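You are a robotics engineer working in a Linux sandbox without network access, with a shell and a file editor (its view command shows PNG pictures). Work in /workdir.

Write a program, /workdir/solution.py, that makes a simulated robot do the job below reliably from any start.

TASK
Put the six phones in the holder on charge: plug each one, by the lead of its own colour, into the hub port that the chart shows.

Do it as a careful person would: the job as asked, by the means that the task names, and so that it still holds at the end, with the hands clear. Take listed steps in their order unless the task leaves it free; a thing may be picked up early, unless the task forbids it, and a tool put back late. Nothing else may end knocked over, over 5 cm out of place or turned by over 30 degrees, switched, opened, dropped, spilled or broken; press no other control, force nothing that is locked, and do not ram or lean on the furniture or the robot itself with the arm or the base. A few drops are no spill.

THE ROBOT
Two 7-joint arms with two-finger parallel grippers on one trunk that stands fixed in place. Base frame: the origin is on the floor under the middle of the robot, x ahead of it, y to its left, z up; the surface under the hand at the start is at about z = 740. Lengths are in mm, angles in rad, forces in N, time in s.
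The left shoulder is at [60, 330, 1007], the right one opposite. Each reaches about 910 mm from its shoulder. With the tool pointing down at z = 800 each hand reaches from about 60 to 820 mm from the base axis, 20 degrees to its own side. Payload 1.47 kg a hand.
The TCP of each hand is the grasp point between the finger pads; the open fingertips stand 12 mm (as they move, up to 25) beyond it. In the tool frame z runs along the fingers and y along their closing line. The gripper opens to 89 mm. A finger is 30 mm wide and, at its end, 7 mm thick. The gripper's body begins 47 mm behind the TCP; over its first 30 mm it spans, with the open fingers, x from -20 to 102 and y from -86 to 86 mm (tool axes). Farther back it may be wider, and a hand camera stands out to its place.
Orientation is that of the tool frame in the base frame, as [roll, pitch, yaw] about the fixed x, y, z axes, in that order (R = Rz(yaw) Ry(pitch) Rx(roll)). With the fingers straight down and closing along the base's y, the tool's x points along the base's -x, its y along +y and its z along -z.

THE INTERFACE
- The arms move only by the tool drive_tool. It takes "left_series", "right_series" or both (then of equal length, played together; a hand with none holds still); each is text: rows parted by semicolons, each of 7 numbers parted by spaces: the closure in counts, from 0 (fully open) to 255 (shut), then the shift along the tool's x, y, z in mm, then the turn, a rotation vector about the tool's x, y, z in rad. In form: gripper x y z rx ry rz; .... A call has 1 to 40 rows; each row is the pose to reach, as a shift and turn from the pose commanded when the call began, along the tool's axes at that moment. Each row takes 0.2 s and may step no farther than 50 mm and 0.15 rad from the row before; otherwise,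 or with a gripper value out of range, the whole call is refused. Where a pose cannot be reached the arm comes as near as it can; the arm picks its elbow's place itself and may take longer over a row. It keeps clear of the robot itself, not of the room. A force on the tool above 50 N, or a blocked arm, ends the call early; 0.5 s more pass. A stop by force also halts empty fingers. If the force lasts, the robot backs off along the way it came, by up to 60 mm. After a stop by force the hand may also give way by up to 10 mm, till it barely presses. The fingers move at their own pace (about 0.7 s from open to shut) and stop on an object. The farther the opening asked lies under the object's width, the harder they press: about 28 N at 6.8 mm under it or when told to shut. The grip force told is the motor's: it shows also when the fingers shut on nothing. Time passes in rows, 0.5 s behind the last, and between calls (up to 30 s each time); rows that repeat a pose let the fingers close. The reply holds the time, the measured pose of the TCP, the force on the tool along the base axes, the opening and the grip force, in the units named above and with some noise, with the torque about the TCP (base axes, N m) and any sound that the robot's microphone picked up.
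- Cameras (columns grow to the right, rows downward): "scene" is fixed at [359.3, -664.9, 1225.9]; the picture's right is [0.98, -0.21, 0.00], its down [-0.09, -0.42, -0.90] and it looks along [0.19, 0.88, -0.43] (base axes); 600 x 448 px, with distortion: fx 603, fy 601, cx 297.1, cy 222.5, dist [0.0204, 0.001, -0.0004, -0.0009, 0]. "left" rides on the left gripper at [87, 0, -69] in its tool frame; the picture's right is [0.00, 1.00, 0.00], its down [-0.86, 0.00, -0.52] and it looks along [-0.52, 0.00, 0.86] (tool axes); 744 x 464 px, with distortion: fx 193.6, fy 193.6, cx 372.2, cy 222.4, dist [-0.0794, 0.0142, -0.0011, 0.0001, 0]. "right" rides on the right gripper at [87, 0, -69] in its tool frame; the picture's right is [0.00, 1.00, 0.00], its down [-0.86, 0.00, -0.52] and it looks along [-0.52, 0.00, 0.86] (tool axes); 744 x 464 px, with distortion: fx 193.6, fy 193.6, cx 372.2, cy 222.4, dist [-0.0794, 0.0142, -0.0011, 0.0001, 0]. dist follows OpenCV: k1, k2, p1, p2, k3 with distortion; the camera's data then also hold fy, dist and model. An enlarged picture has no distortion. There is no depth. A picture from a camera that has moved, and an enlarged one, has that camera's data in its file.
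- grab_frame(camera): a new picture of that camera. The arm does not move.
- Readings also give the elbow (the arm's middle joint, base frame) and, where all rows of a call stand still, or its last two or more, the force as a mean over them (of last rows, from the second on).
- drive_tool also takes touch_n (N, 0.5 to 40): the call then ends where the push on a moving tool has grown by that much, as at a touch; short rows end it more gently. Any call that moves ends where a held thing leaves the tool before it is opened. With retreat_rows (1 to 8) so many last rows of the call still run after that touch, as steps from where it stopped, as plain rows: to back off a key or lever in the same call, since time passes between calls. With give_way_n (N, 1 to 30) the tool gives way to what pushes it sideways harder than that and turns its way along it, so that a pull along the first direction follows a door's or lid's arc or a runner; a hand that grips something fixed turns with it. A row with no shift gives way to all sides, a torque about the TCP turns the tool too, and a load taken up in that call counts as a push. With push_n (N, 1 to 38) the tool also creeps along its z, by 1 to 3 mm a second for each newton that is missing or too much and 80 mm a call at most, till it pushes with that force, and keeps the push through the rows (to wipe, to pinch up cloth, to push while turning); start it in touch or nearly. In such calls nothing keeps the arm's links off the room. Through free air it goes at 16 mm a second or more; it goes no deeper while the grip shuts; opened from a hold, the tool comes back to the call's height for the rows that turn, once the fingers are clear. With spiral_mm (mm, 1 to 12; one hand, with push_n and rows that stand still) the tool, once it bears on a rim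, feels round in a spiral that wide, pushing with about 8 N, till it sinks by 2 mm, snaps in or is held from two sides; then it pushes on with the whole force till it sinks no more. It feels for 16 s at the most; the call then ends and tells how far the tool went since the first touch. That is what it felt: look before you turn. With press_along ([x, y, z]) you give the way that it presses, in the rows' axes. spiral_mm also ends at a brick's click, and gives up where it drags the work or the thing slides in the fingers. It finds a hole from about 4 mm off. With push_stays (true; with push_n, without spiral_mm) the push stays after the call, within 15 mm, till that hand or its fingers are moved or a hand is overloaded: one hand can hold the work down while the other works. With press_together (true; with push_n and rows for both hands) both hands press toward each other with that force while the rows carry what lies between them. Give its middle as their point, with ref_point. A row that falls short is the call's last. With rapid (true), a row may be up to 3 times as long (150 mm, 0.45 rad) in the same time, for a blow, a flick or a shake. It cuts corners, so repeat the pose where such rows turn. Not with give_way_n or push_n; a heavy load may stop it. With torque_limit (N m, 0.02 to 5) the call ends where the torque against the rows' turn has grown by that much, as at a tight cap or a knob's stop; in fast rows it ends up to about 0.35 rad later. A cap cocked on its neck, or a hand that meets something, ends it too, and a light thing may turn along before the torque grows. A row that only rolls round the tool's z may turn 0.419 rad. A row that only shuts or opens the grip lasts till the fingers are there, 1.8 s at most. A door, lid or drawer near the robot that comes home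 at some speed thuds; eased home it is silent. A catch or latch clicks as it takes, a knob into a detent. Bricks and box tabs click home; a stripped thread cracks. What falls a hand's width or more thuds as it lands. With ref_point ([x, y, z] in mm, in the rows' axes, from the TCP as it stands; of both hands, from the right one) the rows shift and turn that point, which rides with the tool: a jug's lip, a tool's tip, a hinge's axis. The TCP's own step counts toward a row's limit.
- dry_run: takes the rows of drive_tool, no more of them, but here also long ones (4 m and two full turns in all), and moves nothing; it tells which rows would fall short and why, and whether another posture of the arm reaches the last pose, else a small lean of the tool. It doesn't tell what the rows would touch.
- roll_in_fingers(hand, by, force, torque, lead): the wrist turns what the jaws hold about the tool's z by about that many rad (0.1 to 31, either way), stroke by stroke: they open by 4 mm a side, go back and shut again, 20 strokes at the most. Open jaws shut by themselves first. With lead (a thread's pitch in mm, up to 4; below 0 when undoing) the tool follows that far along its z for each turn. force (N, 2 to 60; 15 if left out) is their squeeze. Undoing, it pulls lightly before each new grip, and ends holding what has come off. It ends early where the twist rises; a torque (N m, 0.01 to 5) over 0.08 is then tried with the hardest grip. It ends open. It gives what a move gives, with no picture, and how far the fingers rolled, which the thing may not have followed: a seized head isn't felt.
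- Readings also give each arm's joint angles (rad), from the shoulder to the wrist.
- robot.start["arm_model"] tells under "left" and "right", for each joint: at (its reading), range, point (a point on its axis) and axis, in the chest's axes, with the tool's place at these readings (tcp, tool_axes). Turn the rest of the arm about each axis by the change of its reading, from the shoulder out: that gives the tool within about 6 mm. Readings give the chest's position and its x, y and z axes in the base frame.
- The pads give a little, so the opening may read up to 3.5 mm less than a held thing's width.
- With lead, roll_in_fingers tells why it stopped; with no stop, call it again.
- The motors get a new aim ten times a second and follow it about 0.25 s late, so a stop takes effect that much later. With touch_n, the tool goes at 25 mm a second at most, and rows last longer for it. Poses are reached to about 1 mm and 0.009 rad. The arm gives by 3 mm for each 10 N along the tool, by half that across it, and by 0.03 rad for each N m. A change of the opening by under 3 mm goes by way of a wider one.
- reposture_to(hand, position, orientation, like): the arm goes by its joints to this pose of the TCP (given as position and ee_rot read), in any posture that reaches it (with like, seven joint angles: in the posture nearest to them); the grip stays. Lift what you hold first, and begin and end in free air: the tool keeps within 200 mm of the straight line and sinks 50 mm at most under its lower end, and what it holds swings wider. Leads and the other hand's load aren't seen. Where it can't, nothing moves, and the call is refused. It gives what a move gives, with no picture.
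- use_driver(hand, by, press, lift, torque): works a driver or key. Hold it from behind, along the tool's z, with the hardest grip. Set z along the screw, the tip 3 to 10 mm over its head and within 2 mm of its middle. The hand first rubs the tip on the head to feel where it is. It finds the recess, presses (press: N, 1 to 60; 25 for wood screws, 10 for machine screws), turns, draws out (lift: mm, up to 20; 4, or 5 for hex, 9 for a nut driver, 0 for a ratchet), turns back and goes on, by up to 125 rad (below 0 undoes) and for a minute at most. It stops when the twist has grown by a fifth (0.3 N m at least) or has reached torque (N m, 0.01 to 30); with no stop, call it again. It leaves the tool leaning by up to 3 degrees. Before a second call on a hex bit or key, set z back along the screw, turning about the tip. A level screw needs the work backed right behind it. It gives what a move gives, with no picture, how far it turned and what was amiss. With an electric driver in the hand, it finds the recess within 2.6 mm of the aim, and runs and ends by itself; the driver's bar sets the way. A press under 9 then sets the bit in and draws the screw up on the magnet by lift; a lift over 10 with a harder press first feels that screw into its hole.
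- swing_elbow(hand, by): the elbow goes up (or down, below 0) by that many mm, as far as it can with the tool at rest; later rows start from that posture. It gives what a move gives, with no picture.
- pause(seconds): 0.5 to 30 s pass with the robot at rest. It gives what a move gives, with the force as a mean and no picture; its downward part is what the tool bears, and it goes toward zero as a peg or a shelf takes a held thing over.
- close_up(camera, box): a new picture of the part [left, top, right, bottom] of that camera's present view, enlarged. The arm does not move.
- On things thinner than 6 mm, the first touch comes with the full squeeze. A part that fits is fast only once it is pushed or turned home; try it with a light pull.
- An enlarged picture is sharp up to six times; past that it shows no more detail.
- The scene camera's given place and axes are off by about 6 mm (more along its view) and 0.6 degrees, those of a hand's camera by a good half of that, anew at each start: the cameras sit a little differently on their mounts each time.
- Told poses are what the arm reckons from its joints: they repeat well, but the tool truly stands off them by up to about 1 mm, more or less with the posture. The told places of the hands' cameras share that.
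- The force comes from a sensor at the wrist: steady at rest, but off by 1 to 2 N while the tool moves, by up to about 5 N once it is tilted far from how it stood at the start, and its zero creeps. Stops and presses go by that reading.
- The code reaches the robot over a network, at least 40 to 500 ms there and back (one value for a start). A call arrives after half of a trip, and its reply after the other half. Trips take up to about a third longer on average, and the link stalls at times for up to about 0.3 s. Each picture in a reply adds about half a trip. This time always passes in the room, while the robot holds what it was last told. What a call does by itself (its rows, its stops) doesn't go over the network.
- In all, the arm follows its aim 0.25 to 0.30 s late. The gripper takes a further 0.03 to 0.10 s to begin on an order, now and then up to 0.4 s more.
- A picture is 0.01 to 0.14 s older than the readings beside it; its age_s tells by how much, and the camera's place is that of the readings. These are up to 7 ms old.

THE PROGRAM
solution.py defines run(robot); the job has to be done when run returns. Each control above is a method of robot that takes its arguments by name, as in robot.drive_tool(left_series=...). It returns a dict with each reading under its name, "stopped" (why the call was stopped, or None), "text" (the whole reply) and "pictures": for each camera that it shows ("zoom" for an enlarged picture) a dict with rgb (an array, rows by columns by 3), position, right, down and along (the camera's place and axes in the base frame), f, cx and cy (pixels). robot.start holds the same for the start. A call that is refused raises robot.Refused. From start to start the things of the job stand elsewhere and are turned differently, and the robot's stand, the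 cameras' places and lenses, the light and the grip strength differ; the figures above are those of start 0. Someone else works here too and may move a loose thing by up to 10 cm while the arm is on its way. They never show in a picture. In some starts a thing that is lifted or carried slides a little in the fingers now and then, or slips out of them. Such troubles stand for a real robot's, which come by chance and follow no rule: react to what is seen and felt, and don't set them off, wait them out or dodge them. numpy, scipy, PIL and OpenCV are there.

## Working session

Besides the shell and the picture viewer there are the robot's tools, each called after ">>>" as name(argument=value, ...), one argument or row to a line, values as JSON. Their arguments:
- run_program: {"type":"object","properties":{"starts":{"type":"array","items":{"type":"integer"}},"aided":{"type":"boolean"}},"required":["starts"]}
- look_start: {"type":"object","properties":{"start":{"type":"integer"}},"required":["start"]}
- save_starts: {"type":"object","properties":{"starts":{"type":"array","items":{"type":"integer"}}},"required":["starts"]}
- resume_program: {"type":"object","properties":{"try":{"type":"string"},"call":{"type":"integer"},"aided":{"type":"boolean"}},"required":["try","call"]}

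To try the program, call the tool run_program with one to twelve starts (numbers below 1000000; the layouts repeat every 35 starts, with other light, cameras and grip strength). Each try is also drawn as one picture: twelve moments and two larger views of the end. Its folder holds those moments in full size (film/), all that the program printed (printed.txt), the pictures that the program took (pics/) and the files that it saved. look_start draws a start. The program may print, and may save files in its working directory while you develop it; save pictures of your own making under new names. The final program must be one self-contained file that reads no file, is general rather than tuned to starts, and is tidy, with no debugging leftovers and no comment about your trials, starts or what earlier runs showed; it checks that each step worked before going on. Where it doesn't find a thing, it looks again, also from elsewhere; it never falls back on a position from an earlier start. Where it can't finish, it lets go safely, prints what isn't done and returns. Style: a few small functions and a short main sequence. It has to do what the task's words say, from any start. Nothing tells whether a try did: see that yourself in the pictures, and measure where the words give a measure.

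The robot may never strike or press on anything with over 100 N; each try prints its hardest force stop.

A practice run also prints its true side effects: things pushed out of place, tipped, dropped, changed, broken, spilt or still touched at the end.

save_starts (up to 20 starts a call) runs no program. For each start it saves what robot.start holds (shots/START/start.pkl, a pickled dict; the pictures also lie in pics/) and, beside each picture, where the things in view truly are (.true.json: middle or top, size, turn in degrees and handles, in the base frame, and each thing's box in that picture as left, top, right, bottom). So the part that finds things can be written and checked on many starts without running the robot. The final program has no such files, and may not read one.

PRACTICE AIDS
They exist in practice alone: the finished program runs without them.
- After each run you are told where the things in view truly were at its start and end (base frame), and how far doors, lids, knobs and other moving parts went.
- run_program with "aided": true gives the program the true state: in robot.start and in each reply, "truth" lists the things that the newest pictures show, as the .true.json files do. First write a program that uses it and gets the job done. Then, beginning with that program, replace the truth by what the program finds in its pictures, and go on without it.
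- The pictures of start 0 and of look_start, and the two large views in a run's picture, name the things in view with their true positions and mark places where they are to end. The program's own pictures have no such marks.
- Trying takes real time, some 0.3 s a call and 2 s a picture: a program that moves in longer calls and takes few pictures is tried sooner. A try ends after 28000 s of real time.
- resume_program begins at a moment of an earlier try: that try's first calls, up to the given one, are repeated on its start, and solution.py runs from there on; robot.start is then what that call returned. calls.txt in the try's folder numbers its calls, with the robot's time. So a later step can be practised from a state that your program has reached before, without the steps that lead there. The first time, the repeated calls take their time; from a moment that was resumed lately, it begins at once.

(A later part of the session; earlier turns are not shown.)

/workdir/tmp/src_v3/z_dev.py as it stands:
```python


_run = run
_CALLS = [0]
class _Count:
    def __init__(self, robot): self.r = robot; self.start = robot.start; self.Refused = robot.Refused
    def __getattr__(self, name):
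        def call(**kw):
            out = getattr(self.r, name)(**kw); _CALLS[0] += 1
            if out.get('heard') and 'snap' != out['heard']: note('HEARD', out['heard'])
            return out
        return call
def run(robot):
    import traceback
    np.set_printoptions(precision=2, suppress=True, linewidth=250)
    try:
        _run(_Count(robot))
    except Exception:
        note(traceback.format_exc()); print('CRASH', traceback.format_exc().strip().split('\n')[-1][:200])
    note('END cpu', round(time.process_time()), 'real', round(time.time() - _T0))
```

```bash
cd /workdir && ls && wc -l src/*.py && cat mk.sh
```

```text
__pycache__
base.py
dv.py
ex.py
geo.py
kin.py
mk.sh
mm.py
mont.py
pics
runs
shots
sm.py
solution.py
src
start0
t1.py
t2.py
tmp
   48 src/a_head.py
  227 src/b_arm.py
   74 src/c_view.py
   44 src/d_bench.py
  119 src/d_hub.py
   30 src/dev.py
  172 src/e_plug.py
   27 src/f_lead.py
   81 src/f_survey.py
  126 src/g_pick.py
   94 src/h_hang.py
  146 src/i_seat.py
   29 src/y_main.py
   20 src/z_dev.py
 1237 total
#!/bin/bash
cd /workdir; cat src/a_head.py src/dev.py src/[b-y]_*.py $1 src/z_dev.py > solution.py; python3 -m py_compile solution.py
```

```bash
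cd /workdir && cat src/a_head.py src/dev.py src/b_arm.py src/z_dev.py
```

```text
import itertools
from collections import namedtuple

import cv2
import numpy as np
from scipy.optimize import least_squares, linear_sum_assignment
from scipy.spatial.transform import Rotation as Rot

X, Y, Z = np.eye(3)
TABLE = 740.0
PAINTS = {"red": (0.62, 0.17, 0.15), "blue": (0.16, 0.28, 0.54), "green": (0.19, 0.47, 0.27),
          "yellow": (0.88, 0.71, 0.13), "purple": (0.52, 0.35, 0.75), "white": (1.0, 1.0, 1.0)}

# A plug: width, thickness and length of its body, radius of its edges, length of its tip, size of its socket.
Kind = namedtuple("Kind", "name width thick length radius tip socket")
WIDE = Kind("wide", 16.05, 9.0, 28.0, 1.9, 9.0, (6.6, 14.2))
FLAT = Kind("flat", 13.1, 8.0, 26.0, 1.9, 7.0, (5.0, 10.5))
ROUND = Kind("round", 10.15, 10.15, 27.5, 5.07, 12.0, (4.8, 4.8))
BEVEL = 1.8
PORTS = np.outer(85 - 34 * np.arange(6), Y)


class Setback(Exception):
    """A step did not work out."""


def need(outcome, otherwise):
    """The outcome of a step, which has to be a good one."""
    if not outcome:
        raise Setback(otherwise)
    return outcome


def unit(v):
    return np.asarray(v, float) / np.linalg.norm(v)


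def turn(vector):
    return Rot.from_rotvec(vector).as_matrix()


def frame(z, x):
    """The rotation with this z axis whose x axis lies nearest to x."""
    z = unit(z)
    x = unit(x - z * np.dot(x, z))
    return np.column_stack([x, np.cross(z, x), z])


import pickle, time
_T0 = time.time()
_LOG = open('log.txt', 'w') if __name__ != 'lib' else None
def note(*a):
    print(*a, file=_LOG, flush=True)
def log(kind, h, p, R, extra=''):
    e = '' if R is None else np.round(Rot.from_matrix(h.R.T @ R).as_rotvec(), 3)
    note(f"  {kind} {h.side[0]} t={h.reply['t']} rt={time.time()-_T0:.0f} p={h.p} err={'' if p is None else np.round(h.p - p, 1)} {e} F={h.force} w={h.width} q={np.round(h.q,2)} {extra}", (h.stopped or '')[:160], *[f'{k}: {v}' for k, v in h.reply.items() if not k.startswith(('left', 'right', 'chest', 'text', 'truth', 'stopped', 'pictures', 'arm_model')) and k != 't'])
def dump(name, v, **kw):
    d = dict(v.__dict__); d['paints'] = {}; ok, d['rgb'] = cv2.imencode('.png', v.rgb[..., ::-1]); d.update(kw)
    for k in ('plugs',):
        if k in d: d[k] = [(p.colour, p.kind.name, p.at, p.axes, p.score) for p in d[k]]
    if 'guess' in d: p = d['guess']; d['guess'] = (p.colour, p.kind.name, p.at, p.axes, p.score)
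    pickle.dump(d, open(name + '.pkl', 'wb'))


_N = [0]
def tag():
    _N[0] += 1
    return f'{_N[0]:03d}'
def brief(p):
    a = p.axes[:, 0]
    return f"{p.colour} {p.kind.name} {np.round(p.at, 1)} yaw={np.degrees(np.arctan2(a[1], a[0])):.0f} dip={np.degrees(np.arcsin(-a[2])):.0f} roll={np.degrees(np.arcsin(p.axes[2, 1])):.0f} s={p.score:.2f}"
def truth_of(view, p, hand=None):
    for t in (hand.reply.get('truth') if hand else view.truths) or []:
        if t['name'] == f"{p.colour} {'wide' if p.kind is WIDE else 'small'} plug":
            return f"TRUE {t['centre']} yaw {t['yaw']} tilt {t['tilt']} z {t['foot_top_z']}" + ('' if hand else f" err {np.round(p.at + p.axes[:, 0] * (p.kind.tip - t['size'][2] / 2) - t['centre'], 1)}")
    return ''


class Chain:
    """Kinematics of one arm."""

    def __init__(self, start, side):
        model = start["arm_model"][side]
        chest, origin = np.array(start["chest axes"]).T, np.array(start["chest position"])
        self.zero, self.range = np.array(model["at"]), np.array(model["range"])
        self.range[3] = 0.75, 3.08  # The elbow is kept from being stretched out or folded up.
        self.points = np.array(model["point"]) @ chest.T + origin
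        self.axes = np.array([unit(chest @ a) for a in model["axis"]])
        self.tcp, self.tool = chest @ model["tcp"] + origin, chest @ np.array(model["tool_axes"]).T

    def forward(self, q):
        """The TCP, the tool's axes and each joint's point and axis, for one posture or an array of them."""
        steps = turn(((q - self.zero)[..., None] * self.axes).reshape(-1, 3)).reshape(*q.shape, 3, 3)
        R, t, points, axes = np.broadcast_to(np.eye(3), (*q.shape[:-1], 3, 3)), 0, [], []
        for point, axis, step in zip(self.points, self.axes, np.moveaxis(steps, -3, 0)):
            points.append(R @ point + t)
            axes.append(R @ axis)
            R = R @ step
            t = points[-1] - R @ point
        return R @ self.tcp + t, R @ self.tool, np.array(points), np.array(axes)

    def inverse(self, p, R, seed, wall):
        """Joints near the seed for a pose, clear of their limits and of the wall, and how far they miss it."""
        q, low, high = seed.copy(), self.range[:, 0] + 0.3, self.range[:, 1] - 0.3
        stay = np.array([1, 1, 4, 1, 1, 1, 1.0])
        for _ in range(60):
            at, tool, points, axes = self.forward(q)
            miss = np.r_[p - at, 300 * Rot.from_matrix(R @ tool.T).as_rotvec()]
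            J = np.vstack([np.cross(axes, at - points).T, 300 * axes.T])
            over = np.clip(q, low, high) - q
            elbow = points[3] + 100 * axes[3]
            outward, beyond = np.cross(axes, elbow - points)[:, 1] * (np.arange(7) < 3), elbow[1] + 75 - wall
            H = J.T @ J + np.diag(stay + 400 * (over != 0) + 30) + 0.01 * np.outer(outward, outward) * (beyond > 0)
            step = np.linalg.solve(H, J.T @ miss + stay * (seed - q) + 400 * over - 0.01 * outward * max(beyond, 0))
            q = q + step * min(1, 0.4 / np.abs(step).max())
            if np.abs(step).max() < 1e-3:
                break
        return q, np.linalg.norm(miss)

    def legal(self, q):
        return (q > self.range[:, 0] + 0.12).all() and (q < self.range[:, 1] - 0.12).all()

    def strain(self, q):
        """How awkward a posture is: near a limit, wrist straight, elbow low or far out."""
        elbow = self.forward(q)[2][3]
        room = np.minimum(q - self.range[:, 0], self.range[:, 1] - q)
        shortfalls = [*(6 * (0.45 - room)), 8 * (0.4 - abs(q[5])), (1080 - elbow[2]) / 50, (abs(elbow[1]) - 400) / 25]
        return np.sum(np.maximum(shortfalls, 0) ** 2) + 0.2 * q[2] ** 2

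    def postures(self, p, R, wall):
        """All distinct postures that reach a pose."""
        wrist = p - 247 * R[:, 2] - self.points[0]
        heading, found = np.arctan2(wrist[1], wrist[0]) * self.axes[0, 2], []
        wrists = (0, 1), (0, -0.7), (1.7, 0.9), (-1.7, 0.9)
        arms = [(swivel, 0.3, *wrist) for swivel in (0, 0.9, -0.9) for wrist in wrists] + [(-1.1, 1, -2.3, 0.6), (1.1, 1, 2.3, 0.6)]
        for swivel, q2, q5, q6 in arms:
            seed = np.array([heading - swivel, q2, swivel, 1.9, q5, q6, 0])
            _, tool, _, axes = self.forward(seed)
            roll = np.arctan2(np.cross(tool[:, 0], R[:, 0]) @ axes[6], tool[:, 0] @ R[:, 0])
            for seed[6] in [roll] + [roll - 2 * np.pi * np.sign(roll)] * int(abs(roll) > 2.3):
                q, miss = self.inverse(p, R, seed, wall)
                if miss < 2.5 and self.legal(q) and all(np.abs(q - other).max() > 0.4 for other in found):
                    found.append(q)
        return found

    def balls(self, q, opening):
        """Middles and radii of balls that cover the hand, the wrist and the elbow."""
        p, R, points, axes = self.forward(q)
        middles, radii = hand_balls(p, R, opening)
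        arm = [points[5] + 45 * axes[5], points[5] - 45 * axes[5], (points[3] + 2 * points[5]) / 3,
               (2 * points[3] + points[5]) / 3, points[3], points[3] + 100 * axes[3]]
        return np.concatenate([middles, np.stack(arm, -2)], -2), np.r_[radii, 45, 45, 55, 55, 55, 55]

    def effort(self, q0, q1):
        """How much the joints and the tool turn between two postures."""
        tools = Rot.from_matrix(self.forward(np.linspace(q0, q1, 9))[1])
        return 0.05 * np.abs(q1 - q0).sum() + 0.5 * (tools[1:] * tools[:-1].inv()).magnitude().sum()


def between(postures, count):
    """The postures with so many steps from each to the next."""
    return np.vstack([np.linspace(a, b, count, endpoint=False) for a, b in zip(postures, postures[1:])] + [postures[-1]])


def hand_balls(p, R, opening):
    half = opening / 2
    side = [(11, half + 3.5, 20, 4), (-11, half + 3.5, 20, 4), (8, half + 7, 8, 7.5), (-8, half + 7, 8, 7.5),
            (0, half + 6, -16, 14), (0, 0.7 * half + 44, -42, 12), (0, 26, -68, 27), (0, 20, -115, 34)]
    balls = np.array([(x, s * y, z, r) for x, y, z, r in side for s in (1, -1)]
                     + [(-40, 0, -98, 24), (95, 0, -80, 24), (0, 0, -175, 45), (0, 0, -247, 45)])
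    return p[..., None, :] + balls[:, :3] @ R.swapaxes(-1, -2), balls[:, 3]


class Hand:
    """One arm with its gripper and camera."""

    def __init__(self, robot, side, bench):
        self.robot, self.side, self.bench, self.chain = robot, side, bench, Chain(robot.start, side)
        self.sign, self.closure, self.other = 1 if side == "left" else -1, 0, None
        self.held, self.firm = None, False  # The plug in the tool's frame, and whether it can be plugged in like that.
        self.mount, self.white = np.zeros(6), np.full(3, 210.0)
        self.read(robot.start)
        self.lens = robot.start["pictures"][side]
        eye, axes = View(self.lens, self).told
        self.camera = self.R.T @ (eye - self.p), self.R.T @ axes

    def read(self, reply):
        get = lambda name: np.array(reply[f"{self.side}_{name}"], float)
        self.p, self.R = get("position"), Rot.from_euler("xyz", get("ee_rot")).as_matrix()
        self.q, self.force, self.width = get("joint angles"), get("force"), float(get("width"))
        self.stopped, self.heard = reply["stopped"], reply.get("heard") or ""
        self.reply = reply #DEV

    def hear(self, reply):
        """Takes in the readings after a move, which must not have lost a plug or run into something."""
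        lost = []
        for hand in (self, self.other):
            hand.read(reply)
            if hand.held and hand.width < 1.2:
                hand.held = lost.append(hand)
        need(not lost, "a plug slipped out of the fingers")
        need("limit" not in (self.stopped or ""), "the hand ran into something")

    def move(self, p=None, R=None, opening=None, step=35.0, rest=0, **options):
        """A straight move of the TCP, after which `rest` rows stand still."""
        if opening is not None:
            self.closure = int(np.clip(round(255 * (1 - opening / 88.7)), 0, 255))
        shift = np.zeros(3) if p is None else self.R.T @ (p - self.p)
        spin = np.zeros(3) if R is None else Rot.from_matrix(self.R.T @ R).as_rotvec()
        count = int(min(40 - rest, max(np.linalg.norm(shift) / step, np.linalg.norm(spin) / 0.14) + 1))
        shares = [*np.linspace(0, 1, count + 1)[1:], *[1] * rest]
        rows = [f"{self.closure} " + " ".join(f"{v:.4f}" for v in s * np.r_[shift, spin]) for s in shares]
        self.hear(self.robot.drive_tool(**{f"{self.side}_series": "; ".join(rows)}, **options))
        log('move', self, p, R, options) #DEV

    def room(self, q):
        """How far each part of the arm stays from solid things and the other arm, and from the finished leads."""
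        middles, radii = self.chain.balls(q, self.width)
        others, sizes = (part[-12:] for part in self.other.chain.balls(self.other.q, self.other.width))
        apart = (np.linalg.norm(middles[..., None, :] - others, axis=-1) - sizes - 55).min(-1)
        solid = np.min([distance(middles, self.bench.boxes), middles[..., 2] - TABLE, apart], axis=0)
        return np.array([solid, distance(middles, self.bench.arches)]) - radii

    def reaches(self, p, R, q, margin, parts=slice(None)):
        """Whether the arm gets from a posture to a pose nearby, and keeps so far from solid things there."""
        q, miss = self.chain.inverse(p, R, q, self.bench.wall)
        return miss < 3 and self.chain.legal(q) and self.room(q)[0, parts].min() > margin

    def route(self, goal, arch):
        """Postures on a clear way to a goal posture, on which the TCP arches up by about so much; or None."""
        shares, chain = np.linspace(0, 1, 7)[:, None], self.chain
        line = self.q + shares * (goal - self.q)
        start, finish = chain.forward(line[[0, -1]])[0]
        wanted = start + shares * (finish - start) + 4 * arch * shares * (1 - shares) * Z
        least = np.minimum(self.room(line[[0, -1]]).min(1, keepdims=True), 22) - 8
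        bent = lambda v: line + np.pad(v.reshape(-1, 7), ((1, 1), (0, 0)))

        def costs(v):
            q = bent(v)
            tight = np.maximum(least + 6 - self.room(between(q, 3)), 0)
            beyond = q - np.clip(q, chain.range[:, 0] + 0.12, chain.range[:, 1] - 0.12)
            terms = np.diff(q, axis=0), (chain.forward(q)[0] - wanted) / 200, tight / 10, 10 * beyond
            return np.concatenate([term.ravel() for term in terms])

        def direct(q):
            stray = np.linalg.norm(chain.forward(np.linspace(q[0], q[-1], len(q)))[0] - chain.forward(q)[0], axis=1)
            return stray.max() < 35 and (self.room(np.linspace(q[0], q[-1], 6 * len(q))) > least).all()

        easy = direct(line) and np.linalg.norm(chain.forward(line)[0] - wanted, axis=1).max() < 45
        q = line if easy else bent(least_squares(costs, np.zeros(35), max_nfev=12, ftol=0.01).x)
        route = []
        while len(q) > 1:
            stop = next((i for i in range(len(q) - 1, 0, -1) if direct(q[:i + 1])), None)
            if stop is None:
                return None
            route.append(q[stop])
            q = q[stop:]
        return route

    def reposture(self, q, pose=None, splits=3):
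        """One move by the joints, in halves if it is refused as a whole; tells whether it got there."""
        p, R = pose or self.chain.forward(q)[:2]
        try:
            self.hear(self.robot.reposture_to(hand=self.side, position=p.tolist(), like=q.tolist(),
                                              orientation=Rot.from_matrix(R).as_euler("xyz").tolist()))
        except self.robot.Refused:
            note('REFUSED', splits, self.q, q) #DEV
            return splits > 0 and self.reposture((self.q + q) / 2, None, splits - 1) and self.reposture(q, pose, splits - 1)
        log('repo', self, p, R, np.round(q - self.q, 2)) #DEV
        return not self.stopped

    def travel(self, p, R, goals=None):
        """A move through free air to a pose; tells whether it got there."""
        goals = self.chain.postures(p, R, self.bench.wall) if goals is None else goals
        goals = [q for q in goals if self.room(q)[0].min() > 3]
        for goal in sorted(goals, key=lambda q: self.chain.strain(q) + self.chain.effort(self.q, q))[:3]:
            route = self.route(goal, 0) or self.route(goal, 150)
            if not route: note('NOROUTE', self.side, self.q, goal) #DEV
            if route and all(self.reposture(q) for q in route[:-1]) and self.reposture(goal, (p, R)):
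                return True
        note('NOTRAVEL', self.side, p, R.ravel(), len(goals)) #DEV
        return False

    def shift(self, p, R):
        """A short move through free air that keeps the arm's posture; tells whether it got there."""
        return self.reaches(p, R, self.q, 3) and self.travel(p, R, [self.chain.inverse(p, R, self.q, self.bench.wall)[0]])

    def aim(self, eye, target, up=X):
        """Carries the camera to a place from which it looks at a target."""
        R = frame(target - eye, np.cross(target - eye, up)) @ self.camera[1].T
        return self.travel(eye - R @ self.camera[0], R)

    def look(self, points, margin=6):
        """An enlarged picture that holds the given points."""
        whole = View(self.lens, self)
        whole.told = self.p + self.R @ self.camera[0], self.R @ self.camera[1]
        pixels, size = whole.place(self.mount).project(points), np.array(whole.rgb.shape[1::-1], float)
        half = size * np.clip(np.max((np.ptp(pixels, axis=0) / 2 + margin) / size), 1 / 12, 0.4)
        middle = np.clip((pixels.min(0) + pixels.max(0)) / 2, half, size - half)
        box = [int(round(v)) for v in (*(middle - half), *(middle + half))]
        reply = self.robot.close_up(camera=self.side, box=box)
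        self.reply = {**self.reply, 'truth': reply.get('truth')} #DEV
        return View(reply["pictures"]["zoom"], self)




_run = run
_CALLS = [0]
class _Count:
    def __init__(self, robot): self.r = robot; self.start = robot.start; self.Refused = robot.Refused
    def __getattr__(self, name):
        def call(**kw):
            out = getattr(self.r, name)(**kw); _CALLS[0] += 1
            if out.get('heard') and 'snap' != out['heard']: note('HEARD', out['heard'])
            return out
        return call
def run(robot):
    import traceback
    np.set_printoptions(precision=2, suppress=True, linewidth=250)
    try:
        _run(_Count(robot))
    except Exception:
        note(traceback.format_exc()); print('CRASH', traceback.format_exc().strip().split('\n')[-1][:200])
    note('END cpu', round(time.process_time()), 'real', round(time.time() - _T0))
```

```bash
cd /workdir && cat src/c_view.py src/d_bench.py src/d_hub.py src/e_plug.py
```

```text
class View:
    """A picture of a hand's camera, placed with the correction of that camera's mount."""

    def __init__(self, picture, hand):
        self.rgb, self.white, self.paints = np.asarray(picture["rgb"]), hand.white, {}
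        self.focal = np.array([picture["f"], picture.get("fy", picture["f"])])
        self.centre = np.array([picture["cx"], picture["cy"]])
        self.dist = np.array(picture.get("dist", np.zeros(5)), float)
        self.told = np.array(picture["position"]), np.column_stack([picture[k] for k in ("right", "down", "along")])
        self.place(hand.mount)
        self.tool, self.mount, self.truths = (hand.p.copy(), hand.R.copy()), hand.mount.copy(), hand.reply.get('truth') #DEV

    def place(self, mount):
        self.eye, self.axes = self.told[0] + self.told[1] @ mount[:3], self.told[1] @ turn(mount[3:])
        return self

    def project(self, points):
        local = (np.asarray(points, float) - self.eye) @ self.axes
        xy = local[..., :2] / np.maximum(local[..., 2:], 1)
        r2 = np.minimum((xy ** 2).sum(-1, keepdims=True), 9)
        k1, k2, p1, p2, _ = self.dist
        xy = xy * (1 + k1 * r2 + k2 * r2 ** 2 + 2 * (xy @ [p2, p1])[..., None]) + r2 * [p2, p1]
        return xy * self.focal + self.centre

    def ray(self, point):
        return unit(point - self.eye)

    def shows(self, points):
        pixels = self.project(points)
        return ((pixels > 0) & (pixels < self.rgb.shape[1::-1])).all(-1)

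    def sample(self, points, image):
        return pick(image, self.project(points))

    def paint(self, colour):
        """For each pixel about 1 where it shows that colour, and about 0 elsewhere."""
        if colour not in self.paints:
            rgb = cv2.GaussianBlur(self.rgb.astype(np.float32), (0, 0), 0.7) / self.white
            light = rgb.mean(-1)
            tint = (rgb - light[..., None]) / (light[..., None] + 0.04)
            if colour == "white":
                amount = light * (2.9 - 5.4 * np.linalg.norm(tint, axis=-1)) - 0.5
            else:
                hue = np.array(PAINTS[colour]) / np.mean(PAINTS[colour]) - 1
                along, across = tint @ unit(hue), tint @ unit(np.cross(hue, np.ones(3)))
                amount = (along - 1.3 * abs(across)) / np.linalg.norm(hue) * 1.4
            self.paints[colour] = np.clip(amount, 0, 1).astype(np.float32)
        return self.paints[colour]


def pick(image, pixels):
    flat = pixels.reshape(-1, pixels.shape[-2], 2).astype(np.float32)
    values = cv2.remap(image, flat, None, cv2.INTER_LINEAR, borderMode=cv2.BORDER_REPLICATE)
    return values.reshape(pixels.shape[:-1] + image.shape[2:])


def sheet(middle, half_height, half_width, step, up=X, left=Y):
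    """A grid of points in a plane, laid out like a picture of it."""
    rows = step * np.arange(round(half_height / step), -round(half_height / step) - 1, -1)[:, None, None]
    columns = step * np.arange(round(half_width / step), -round(half_width / step) - 1, -1)[None, :, None]
    return middle + rows * up + columns * left


def best_match(image, pattern, grid):
    """The grid point on which a pattern fits the image best, and how well."""
    _, score, _, (column, row) = cv2.minMaxLoc(cv2.matchTemplate(image, pattern, cv2.TM_CCOEFF_NORMED))
    return grid[row + pattern.shape[0] // 2, column + pattern.shape[1] // 2], score


def around(middle, *half):
    """The corners of a box."""
    return middle + np.array(list(itertools.product(*[(-h, h) for h in half])))


def distance(points, boxes):
    """How far points lie from the nearest of some boxes; below zero within one."""
    out = np.maximum(boxes[:, 0] - points[..., None, :], points[..., None, :] - boxes[:, 1])
    return (np.linalg.norm(np.maximum(out, 0), axis=-1) + np.minimum(out.max(-1), 0)).min(-1)


def block(top, low, high):
    """A box that stands on the floor, with its sides and top given from a point."""
    return [[*(top[:2] + low), 0], top + high]


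class Bench:
    """What stands on the table, as boxes: the solid things, and the arches of the finished leads."""

    def __init__(self):
        self.hub, self.heading, self.wall, self.leads = None, 0.0, 450.0, []
        self.boxes = self.arches = np.full((1, 2, 3), -1e4)

    def update(self):
        hub, tops = self.hub, np.array([lead.phone.at for lead in self.leads]).reshape(-1, 3)
        self.wall = hub[1] + 435
        boxes = [block(hub, [-41, -107], [31, 107, 0]), block(hub, [130, -229], [192, 229, 16]),
                 block(hub, [275, -330], [900, 900, 900]), block(hub, [-900, 435], [900, 900, 900]),
                 block(hub, [-170, -900], [900, -385, -5])]
        boxes += [block(top, [-8, -38], [8, 38, 0]) for top in tops]
        for way in (1, -1):
            if ((tops[:, 1] - hub[1]) * way > 0).sum() < len(PAINTS) / 2:
                boxes.append(block(hub + 112 * way * Y, [150, -112], [172, 112, 102]))
        for end in (end for lead in self.leads for end in lead.ends if end.done):
            boxes += [block(end.at, [-5, -8], [5, 8, 36]), block(end.at, [-2, -2], [2, 2, 75])]
        arches = [block(at, [-35, -40], [35, 40, 85]) for lead in self.leads if lead.done
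                  for at in np.linspace(lead.port.at, lead.phone.at, 3)]
        self.boxes, self.arches = np.array(boxes), np.array(arches or boxes[:1])

    def landing(self, eye, point, height):
        """Where a thing of that height would lie if it shows in line with a point; None if it would hang."""
        levels = np.arange(TABLE + 70, TABLE - 0.5, -1.0)
        line = eye + (point - eye) * ((levels + height - eye[2]) / (point[2] - eye[2]))[:, None]
        inside = np.r_[distance(line - height * Z, self.boxes) < 0, True]
        at = line[max(inside.argmax() - 1, 0)]
        resting = at[2] < TABLE + 1 + height or distance(at - (height + 2) * Z, self.boxes) < -0.5
        return at if resting and distance(np.linspace(at + 3 * Z, eye, 80), self.boxes).min() > 0 else None


def find_hub(view):
    """Rough middle of the hub's row of ports, and how well it matches."""
    grid = sheet(np.array([560, 60, TABLE + 35]), 240, 400, 2.0)
    x, y, _ = sheet(np.zeros(3), 56, 124, 2.0).transpose(2, 0, 1)
    pattern = ((x > -40) & (x < 30) & (abs(y) < 106)).astype(np.float32)
    pattern[(abs(x) < 4) & (abs(y) < 94) & (abs(y % 34 - 17) < 7)] = -1
    return best_match(view.sample(grid, view.rgb.min(-1).astype(np.float32)), pattern, grid)


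def find_socket(view, guess, kind, colour, reach):
    """The socket near a guessed place on a level face of that colour, and how well it matches."""
    half = np.array(kind.socket) / 2
    grid = sheet(guess, *(half + 1.6 + reach), 0.2)
    offsets = abs(sheet(np.zeros(3), *(half + 1.6), 0.2)[..., :2] / half)
    pattern = ((np.linalg.norm(offsets, axis=-1) if kind is ROUND else offsets.max(-1)) > 1).astype(np.float32)
    soften = lambda image: cv2.GaussianBlur(image, (0, 0), 2.5)
    return best_match(soften(view.sample(grid, view.paint(colour))), soften(pattern), grid)


def hub_white(view, hub):
    """The colour in which a camera shows the white top of the hub."""
    pixels = view.sample(sheet(hub - 5 * X, 28, 96, 2.0), view.rgb).reshape(-1, 3).astype(float)
    return np.median(pixels[pixels.sum(1) >= np.median(pixels.sum(1))], axis=0)


def fit_ports(views, hub):
    """The camera's mount and the hub's place and turn that agree best with the ports in several views."""
    seen = []
    for view in views:
        rough, _ = hub_near(view, hub)
        for port in PORTS:
            at, score = find_socket(view, rough + port, WIDE, "white", 7)
            if score > 0.8:
                seen.append((view, port, view.project(at), np.linalg.norm(at - view.eye) / view.focal[0]))

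    def misses(v):
        off = [(view.place(v[:6]).project(v[6:9] + turn(Z * v[9]) @ port) - pixel) * scale / 0.3
               for view, port, pixel, scale in seen]
        return np.r_[np.ravel(off), v[:3] / 2.5, v[3:6] / 0.005, (v[6:9] - hub) / [30, 30, 0.8], v[9]]

    fit = least_squares(misses, np.r_[np.zeros(6), hub, 0], loss="soft_l1", x_scale="jac")
    note('ports', len(seen), np.round(fit.x, 3), 'rms', np.std(fit.fun[:2 * len(seen)]) * 0.3) #DEV
    return fit.x[:6], fit.x[6:9], fit.x[9], len(seen)


def hub_near(view, hub):
    """The middle of the row of ports near a guessed place."""
    grid = sheet(hub, 24, 116, 0.5)
    x, y, _ = sheet(np.zeros(3), 8, 100, 0.5).transpose(2, 0, 1)
    pattern = 1 - ((abs(x) < 3.3) & (abs(y % 34 - 17) < 7.1)).astype(np.float32)
    return best_match(view.sample(grid, view.paint("white")), pattern, grid)


def crossing(sightings):
    """The point nearest to the lines from some eyes through some points, and how far it lies from them."""
    across = np.array([np.eye(3) - np.outer(unit(at - eye), unit(at - eye)) for eye, at in sightings])
    eyes = np.array([eye for eye, _ in sightings])
    point = np.linalg.solve(across.sum(0), np.einsum("nij,nj->i", across, eyes))
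    return point, np.linalg.norm(np.einsum("nij,nj->ni", across, point - eyes), axis=1).max()


def phone_socket(view, hub, colour):
    """The socket in the top of the phone of that colour: its place at a guessed height, its kind and its score."""
    grid = sheet(hub + [160, 0, 95], 55, 290, 1.0)
    x, y, _ = abs(sheet(np.zeros(3), 10, 22, 1.0)).transpose(2, 0, 1)
    pattern = ((x < 5.5) & ((x > 2.5) | (y > 4))).astype(np.float32)
    paint = view.sample(grid, view.paint(colour)) * view.shows(grid)
    top = grid.reshape(-1, 3)[cv2.filter2D(paint, -1, pattern - 0.7 * (x > 8)).argmax()]
    return max(((*find_socket(view, top, kind, colour, [4, 28]), kind) for kind in (FLAT, ROUND)), key=lambda s: s[1])


def find_phones(views, hub):
    """Place and kind of the socket of each phone that two views agree on."""
    phones = {}
    for colour in PAINTS:
        seen = [(view.eye, *phone_socket(view, hub, colour)) for view in views]
        seen = sorted((s for s in seen if s[2] > 0.85), key=lambda s: -s[2])
        for first, second in itertools.combinations(seen, 2):
            at, miss = crossing([first[:2], second[:2]])
            if miss < 1 and 70 < at[2] - hub[2] < 120:
                phones[colour] = at, first[3]
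                note('phone', colour, np.round(at - hub, 1), first[3].name, round(miss, 2), round(first[2], 2), round(second[2], 2)) #DEV
                break
    return phones


def chart_digits(view):
    """The six digits of the chart: the mask of each, and the pixels on the line that leads to it."""
    light = cv2.GaussianBlur(view.rgb.max(-1), (0, 0), 0.8).astype(np.float32)
    paper = cv2.morphologyEx(light, cv2.MORPH_CLOSE, np.ones((25, 25), np.uint8))
    _, labels, stats, _ = cv2.connectedComponentsWithStats((light < 0.55 * paper).astype(np.uint8))
    digits = []
    for label, (left, top, width, height, area) in enumerate(stats):
        box = np.s_[top:top + height, left:left + width]
        if 0.5 < width / height < 0.95 and 0.3 < area / (width * height) < 0.8 and paper[box].min() > 0.6 * paper.max():
            line = sheet(np.array([left + width / 2, top - 0.5 * height]), 0.15 * height, 0.3 * height, 1, Y[:2], X[:2])
            digits.append(((labels[box] == label).astype(np.float32), line))
    digits = sorted(digits, key=lambda digit: -len(digit[0]))[:6]
    return digits if len(digits) == 6 and len(digits[5][0]) > 0.8 * len(digits[0][0]) else None


def read_chart(chart, hub_view, ports):
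    """The port for each colour: the one whose printed digit matches that at the end of the colour's line."""
    digits = chart_digits(chart)
    if digits is None:
        return None
    ink = 255 - hub_view.rgb.max(-1).astype(np.float32)
    printed = [hub_view.sample(sheet(port - 23 * X, 14, 11, 0.4), ink) for port in ports]
    glyphs = [cv2.resize(mask, (round(44 * mask.shape[1] / len(mask)), 44)) for mask, _ in digits]
    alike = np.array([[cv2.matchTemplate(p, np.pad(g, 4), cv2.TM_CCOEFF_NORMED).max() for p in printed] for g in glyphs])
    tinted = np.array([[np.percentile(pick(chart.paint(colour), line), 90) * (colour != "white") for _, line in digits]
                       for colour in PAINTS])
    port_of, digit_of = (linear_sum_assignment(-table)[1] for table in (alike, tinted))
    note('chart', np.round(alike[range(6), port_of], 2), np.round(tinted[range(6), digit_of], 2), port_of[digit_of] + 1) #DEV
    if np.median(alike[range(6), port_of]) < 0.65 or np.sort(tinted[range(6), digit_of])[1] < 0.4:
        return None
    return dict(zip(PAINTS, ports[port_of[digit_of]]))


# A plug's place is the middle of its body's front face; its axes are its way, its width and its thickness.
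Plug = namedtuple("Plug", "colour kind at axes score", defaults=[0.0])
HANGING = [10, 10, 10, 0.4, 0.2, 0.2]


def body_points(kind):
    """Points on the rounded rims of a plug's body, in its own axes."""
    angles = np.radians(np.arange(7.5, 360, 15))
    ways = np.c_[np.cos(angles), np.sin(angles)]
    core = np.sign(ways) * (np.array([kind.width, kind.thick]) / 2 - kind.radius)
    rims = []
    for bend in np.radians([0, 30, 60, 90]):
        back, rim = BEVEL * (1 - np.sin(bend)), core + ways * (kind.radius - BEVEL * (1 - np.cos(bend)))
        rims += [np.c_[np.full(len(rim), x), rim] for x in (-back, back - kind.length)]
    return np.vstack(rims)


def outline(view, plug, count=72):
    """Evenly spread points on the body's outline in a view, in its own axes, with their outward ways."""
    points = body_points(plug.kind)
    pixels = view.project(plug.at + points @ plug.axes.T)
    hull = cv2.convexHull(pixels.astype(np.float32), returnPoints=False)[:, 0]
    hull = np.r_[hull, hull[0]]
    sides = np.diff(pixels[hull], axis=0)
    run = np.r_[0, np.cumsum(np.linalg.norm(sides, axis=1))]
    marks = (np.arange(count) + 0.5) / count * run[-1]
    way = sides[np.searchsorted(run, marks) - 1]
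    normals = np.c_[way[:, 1], -way[:, 0]] / np.linalg.norm(way, axis=1, keepdims=True)
    return np.column_stack([np.interp(marks, run, column) for column in points[hull].T]), normals


def edges(view, colour, pixels, normals, reach):
    """How many pixels out along each normal the colour ends, and how plainly."""
    steps = np.linspace(-reach, reach, 41)
    lines = pixels[:, None] + steps[:, None] * normals[:, None]
    gap = max(1.5, reach / 8) * normals[:, None]
    paint, rgb = view.paint(colour), view.rgb.astype(np.float32)
    jump = np.linalg.norm(pick(rgb, lines - 0.6 * gap) - pick(rgb, lines + 0.6 * gap), axis=-1)
    ends = np.clip(pick(paint, lines - 2 * gap) - pick(paint, lines + 2 * gap), 0, 1)
    best = (jump * ends ** 2 * (1 - 0.5 * (steps / reach) ** 2)).argmax(1)
    return steps[best], ends[np.arange(len(best)), best]


def outline_misses(view, plug, reach, between_fingers):
    """How far a shifted plug's outline lies from the edges near this one's, in units of blur, and their plainness."""
    scale = view.focal[0] / ((plug.at - view.eye) @ view.axes[:, 2])
    points, normals = outline(view, plug)
    points, normals = (part[abs(normals[:, 1]) >= 0.8 * between_fingers] for part in (points, normals))
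    pixels, blur = view.project(plug.at + points @ plug.axes.T), 0.5 + 0.05 * scale
    out, plain = edges(view, plug.colour, pixels, normals, max(reach * scale, 2.0))
    misses = lambda plug: (((view.project(plug.at + points @ plug.axes.T) - pixels) * normals).sum(1) - out) / blur
    return misses, plain, np.full(len(plain), max(1, reach * scale / 6 / blur))


def fit_plug(views, guess, slack, between_fingers=False):
    """The plug whose outline fits some views best; slack tells how freely it shifts and turns about its own axes."""
    middle, stiff, v = guess.axes[:, 0] * -guess.kind.length / 2, 1 / np.square(slack), np.zeros(6)

    def moved(v):
        spin = turn(guess.axes @ v[3:])
        return guess._replace(at=guess.at + guess.axes @ v[:3] + middle - spin @ middle, axes=spin @ guess.axes)

    for reach in (3.5, 2, 1.2, 0.8):
        misses, plain, loose = zip(*(outline_misses(view, moved(v), reach, between_fingers) for view in views))
        plain, loose = np.concatenate(plain), np.concatenate(loose)
        off = lambda v: np.concatenate([miss(moved(v)) for miss in misses])
        for _ in range(4):
            now = off(v)
            J = np.column_stack([(off(v + 1e-3 * e) - now) / 1e-3 for e in np.eye(6)])
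            weight = plain / (loose ** 2 + now ** 2) / 4
            v = v - np.linalg.solve(J.T * weight @ J + np.diag(stiff), J.T * weight @ now + stiff * v)
    return moved(v)._replace(score=np.mean(np.minimum(2 * plain, 1) * np.exp(-0.5 * off(v) ** 2)))


def likely_places(image, shown):
    """Rows, columns and headings at which a map of paint, one pixel a millimetre, looks like a lying plug."""
    x, y, _ = sheet(np.zeros(3), 28, 28, 1.0).transpose(2, 0, 1)
    headings, scores = np.radians(np.arange(0, 180, 15)), []
    for heading in headings:
        along, across = abs(x * np.cos(heading) + y * np.sin(heading)), abs(y * np.cos(heading) - x * np.sin(heading))
        body = (along < 13) & (across < 5)
        beside = (along < 22) & (across > np.where(along < 18, 10, 4.5)) & (across < 13)
        scores.append(cv2.filter2D(image, -1, (body / body.sum() - beside / beside.sum()).astype(np.float32)))
    best = np.max(scores, axis=0) * cv2.erode(shown.astype(np.uint8), np.ones((25, 25)))
    while best.max() > 0.33:
        row, column = np.unravel_index(best.argmax(), best.shape)
        cv2.circle(best, (int(column), int(row)), 10, 0, -1)
        yield row, column, headings[np.argmax([score[row, column] for score in scores])]


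def middle_of(plug):
    return plug.at - plug.kind.length / 2 * plug.axes[:, 0]


def level_axes(plug):
    """The plug's way on the table, the way across it, and up."""
    return frame(Z, plug.axes[:, 0])


def spans(plug):
    """How broad and how high the plug lies."""
    kind, (c, s) = plug.kind, abs(plug.axes[2, :0:-1])
    core = np.array([kind.width, kind.thick]) - 2 * kind.radius
    return core @ [[c, s], [s, c]] + 2 * kind.radius


def on_edge(plug):
    return plug.kind is not ROUND and abs(plug.axes[2, 1]) > 0.6


def footprint(plug, ahead, half_length, half_width):
    """Points in a level strip along a lying plug, about a place so far ahead of its front."""
    return sheet(plug.at + ahead * plug.axes[:, 0], half_length, half_width, 1.0, *level_axes(plug).T[:2])


def facing(view, plug):
    """The plug turned so that its lead is behind it; scored down unless its colour fills it and ends at its tip."""
    paint = lambda *strip: view.sample(footprint(*strip), view.paint(plug.colour))
    tail = lambda plug: paint(plug, -plug.kind.length - 11, 8, 2).max(1).mean()
    other = plug._replace(at=plug.at - plug.kind.length * plug.axes[:, 0], axes=plug.axes * [-1, -1, 1])
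    best = max(plug, other, key=tail)
    filled = paint(best, -plug.kind.length / 2, 11, 3).mean()
    beyond = paint(best, 15, 2, 4).max(1).mean()
    return best._replace(score=best.score * min(1, 0.4 + tail(best)) * min(1, 0.3 + filled) * (1 - 0.5 * beyond))


def settle(view, colour, kinds, middle, way):
    """The best fit of any of the kinds, flat or on edge, to a plug that lies about there."""
    fits = []
    for kind, roll, shift in itertools.product(kinds, (0, np.pi / 2), (-5, 0, 5)):
        if not (roll and kind is ROUND):
            raised = (view.eye - middle) / (view.eye - middle)[2] * (kind.width - kind.thick) / 2 * (roll > 0)
            guess = Plug(colour, kind, middle + raised + way * (kind.length / 2 + shift), frame(Z, way) @ turn(X * roll))
            fit = facing(view, fit_plug([view], guess, [5, 2, 5, 0.1, 0.2, 0.08] if roll else [5, 5, 2, 0.1, 0.08, 0.2]))
            fits.append(fit._replace(score=fit.score + 0.008 * (spans(fit)[0] - WIDE.width) - 0.05 * (roll > 0)))
    return max(fits, key=lambda plug: plug.score)


def distinct(plugs):
    """The plugs without those that lie where a better one does."""
    kept = []
    for plug in sorted(plugs, key=lambda plug: -plug.score):
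        if all(np.linalg.norm(middle_of(plug) - middle_of(other)) > 11 for other in kept):
            kept.append(plug)
    return kept


def lying_plugs(view, bench, colour, kinds):
    """The plugs of one colour that a view shows lying about, the plainest first."""
    grid = sheet(np.array([*bench.hub[:2] + [30, 30], TABLE + 5]), 250, 410, 1.0)
    found = []
    for row, column, heading in likely_places(view.sample(grid, view.paint(colour)), view.shows(grid)):
        middle = bench.landing(view.eye, grid[row, column], 4.5)
        if middle is not None and not (colour == "white" and np.all(abs(middle - bench.hub) < [45, 110, 15])):
            found.append(settle(view, colour, kinds, middle, turn(Z * heading)[:, 0]))
        if len(found) == 8:
            break
    return distinct(plug for plug in found if plug.score > 0.3)
def hanging_plug(view, end, spot, way):
    """The plug of an end that hangs about a spot, seen along a level way; or None."""
    left = np.cross(Z, way)
    grid = sheet(spot + 20 * Z, 125, 80, 1.0, Z, left)
    places = likely_places(view.sample(grid, view.paint(end.colour)), view.shows(grid))
    fits = []
    for row, column, heading in itertools.islice(places, 2):
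        down = (np.cos(heading) * Z + np.sin(heading) * left) * -np.sign(np.cos(heading))
        for roll in np.radians([0] if end.kind is ROUND else [0, 45, -45, 90]):
            axes = frame(turn(down * roll) @ -way, down)
            fits.append(fit_plug([view], Plug(end.colour, end.kind, grid[row, column] + 13 * down, axes), HANGING))
    return max((plug for plug in fits if plug.score > 0.5), key=lambda plug: plug.score, default=None)
```

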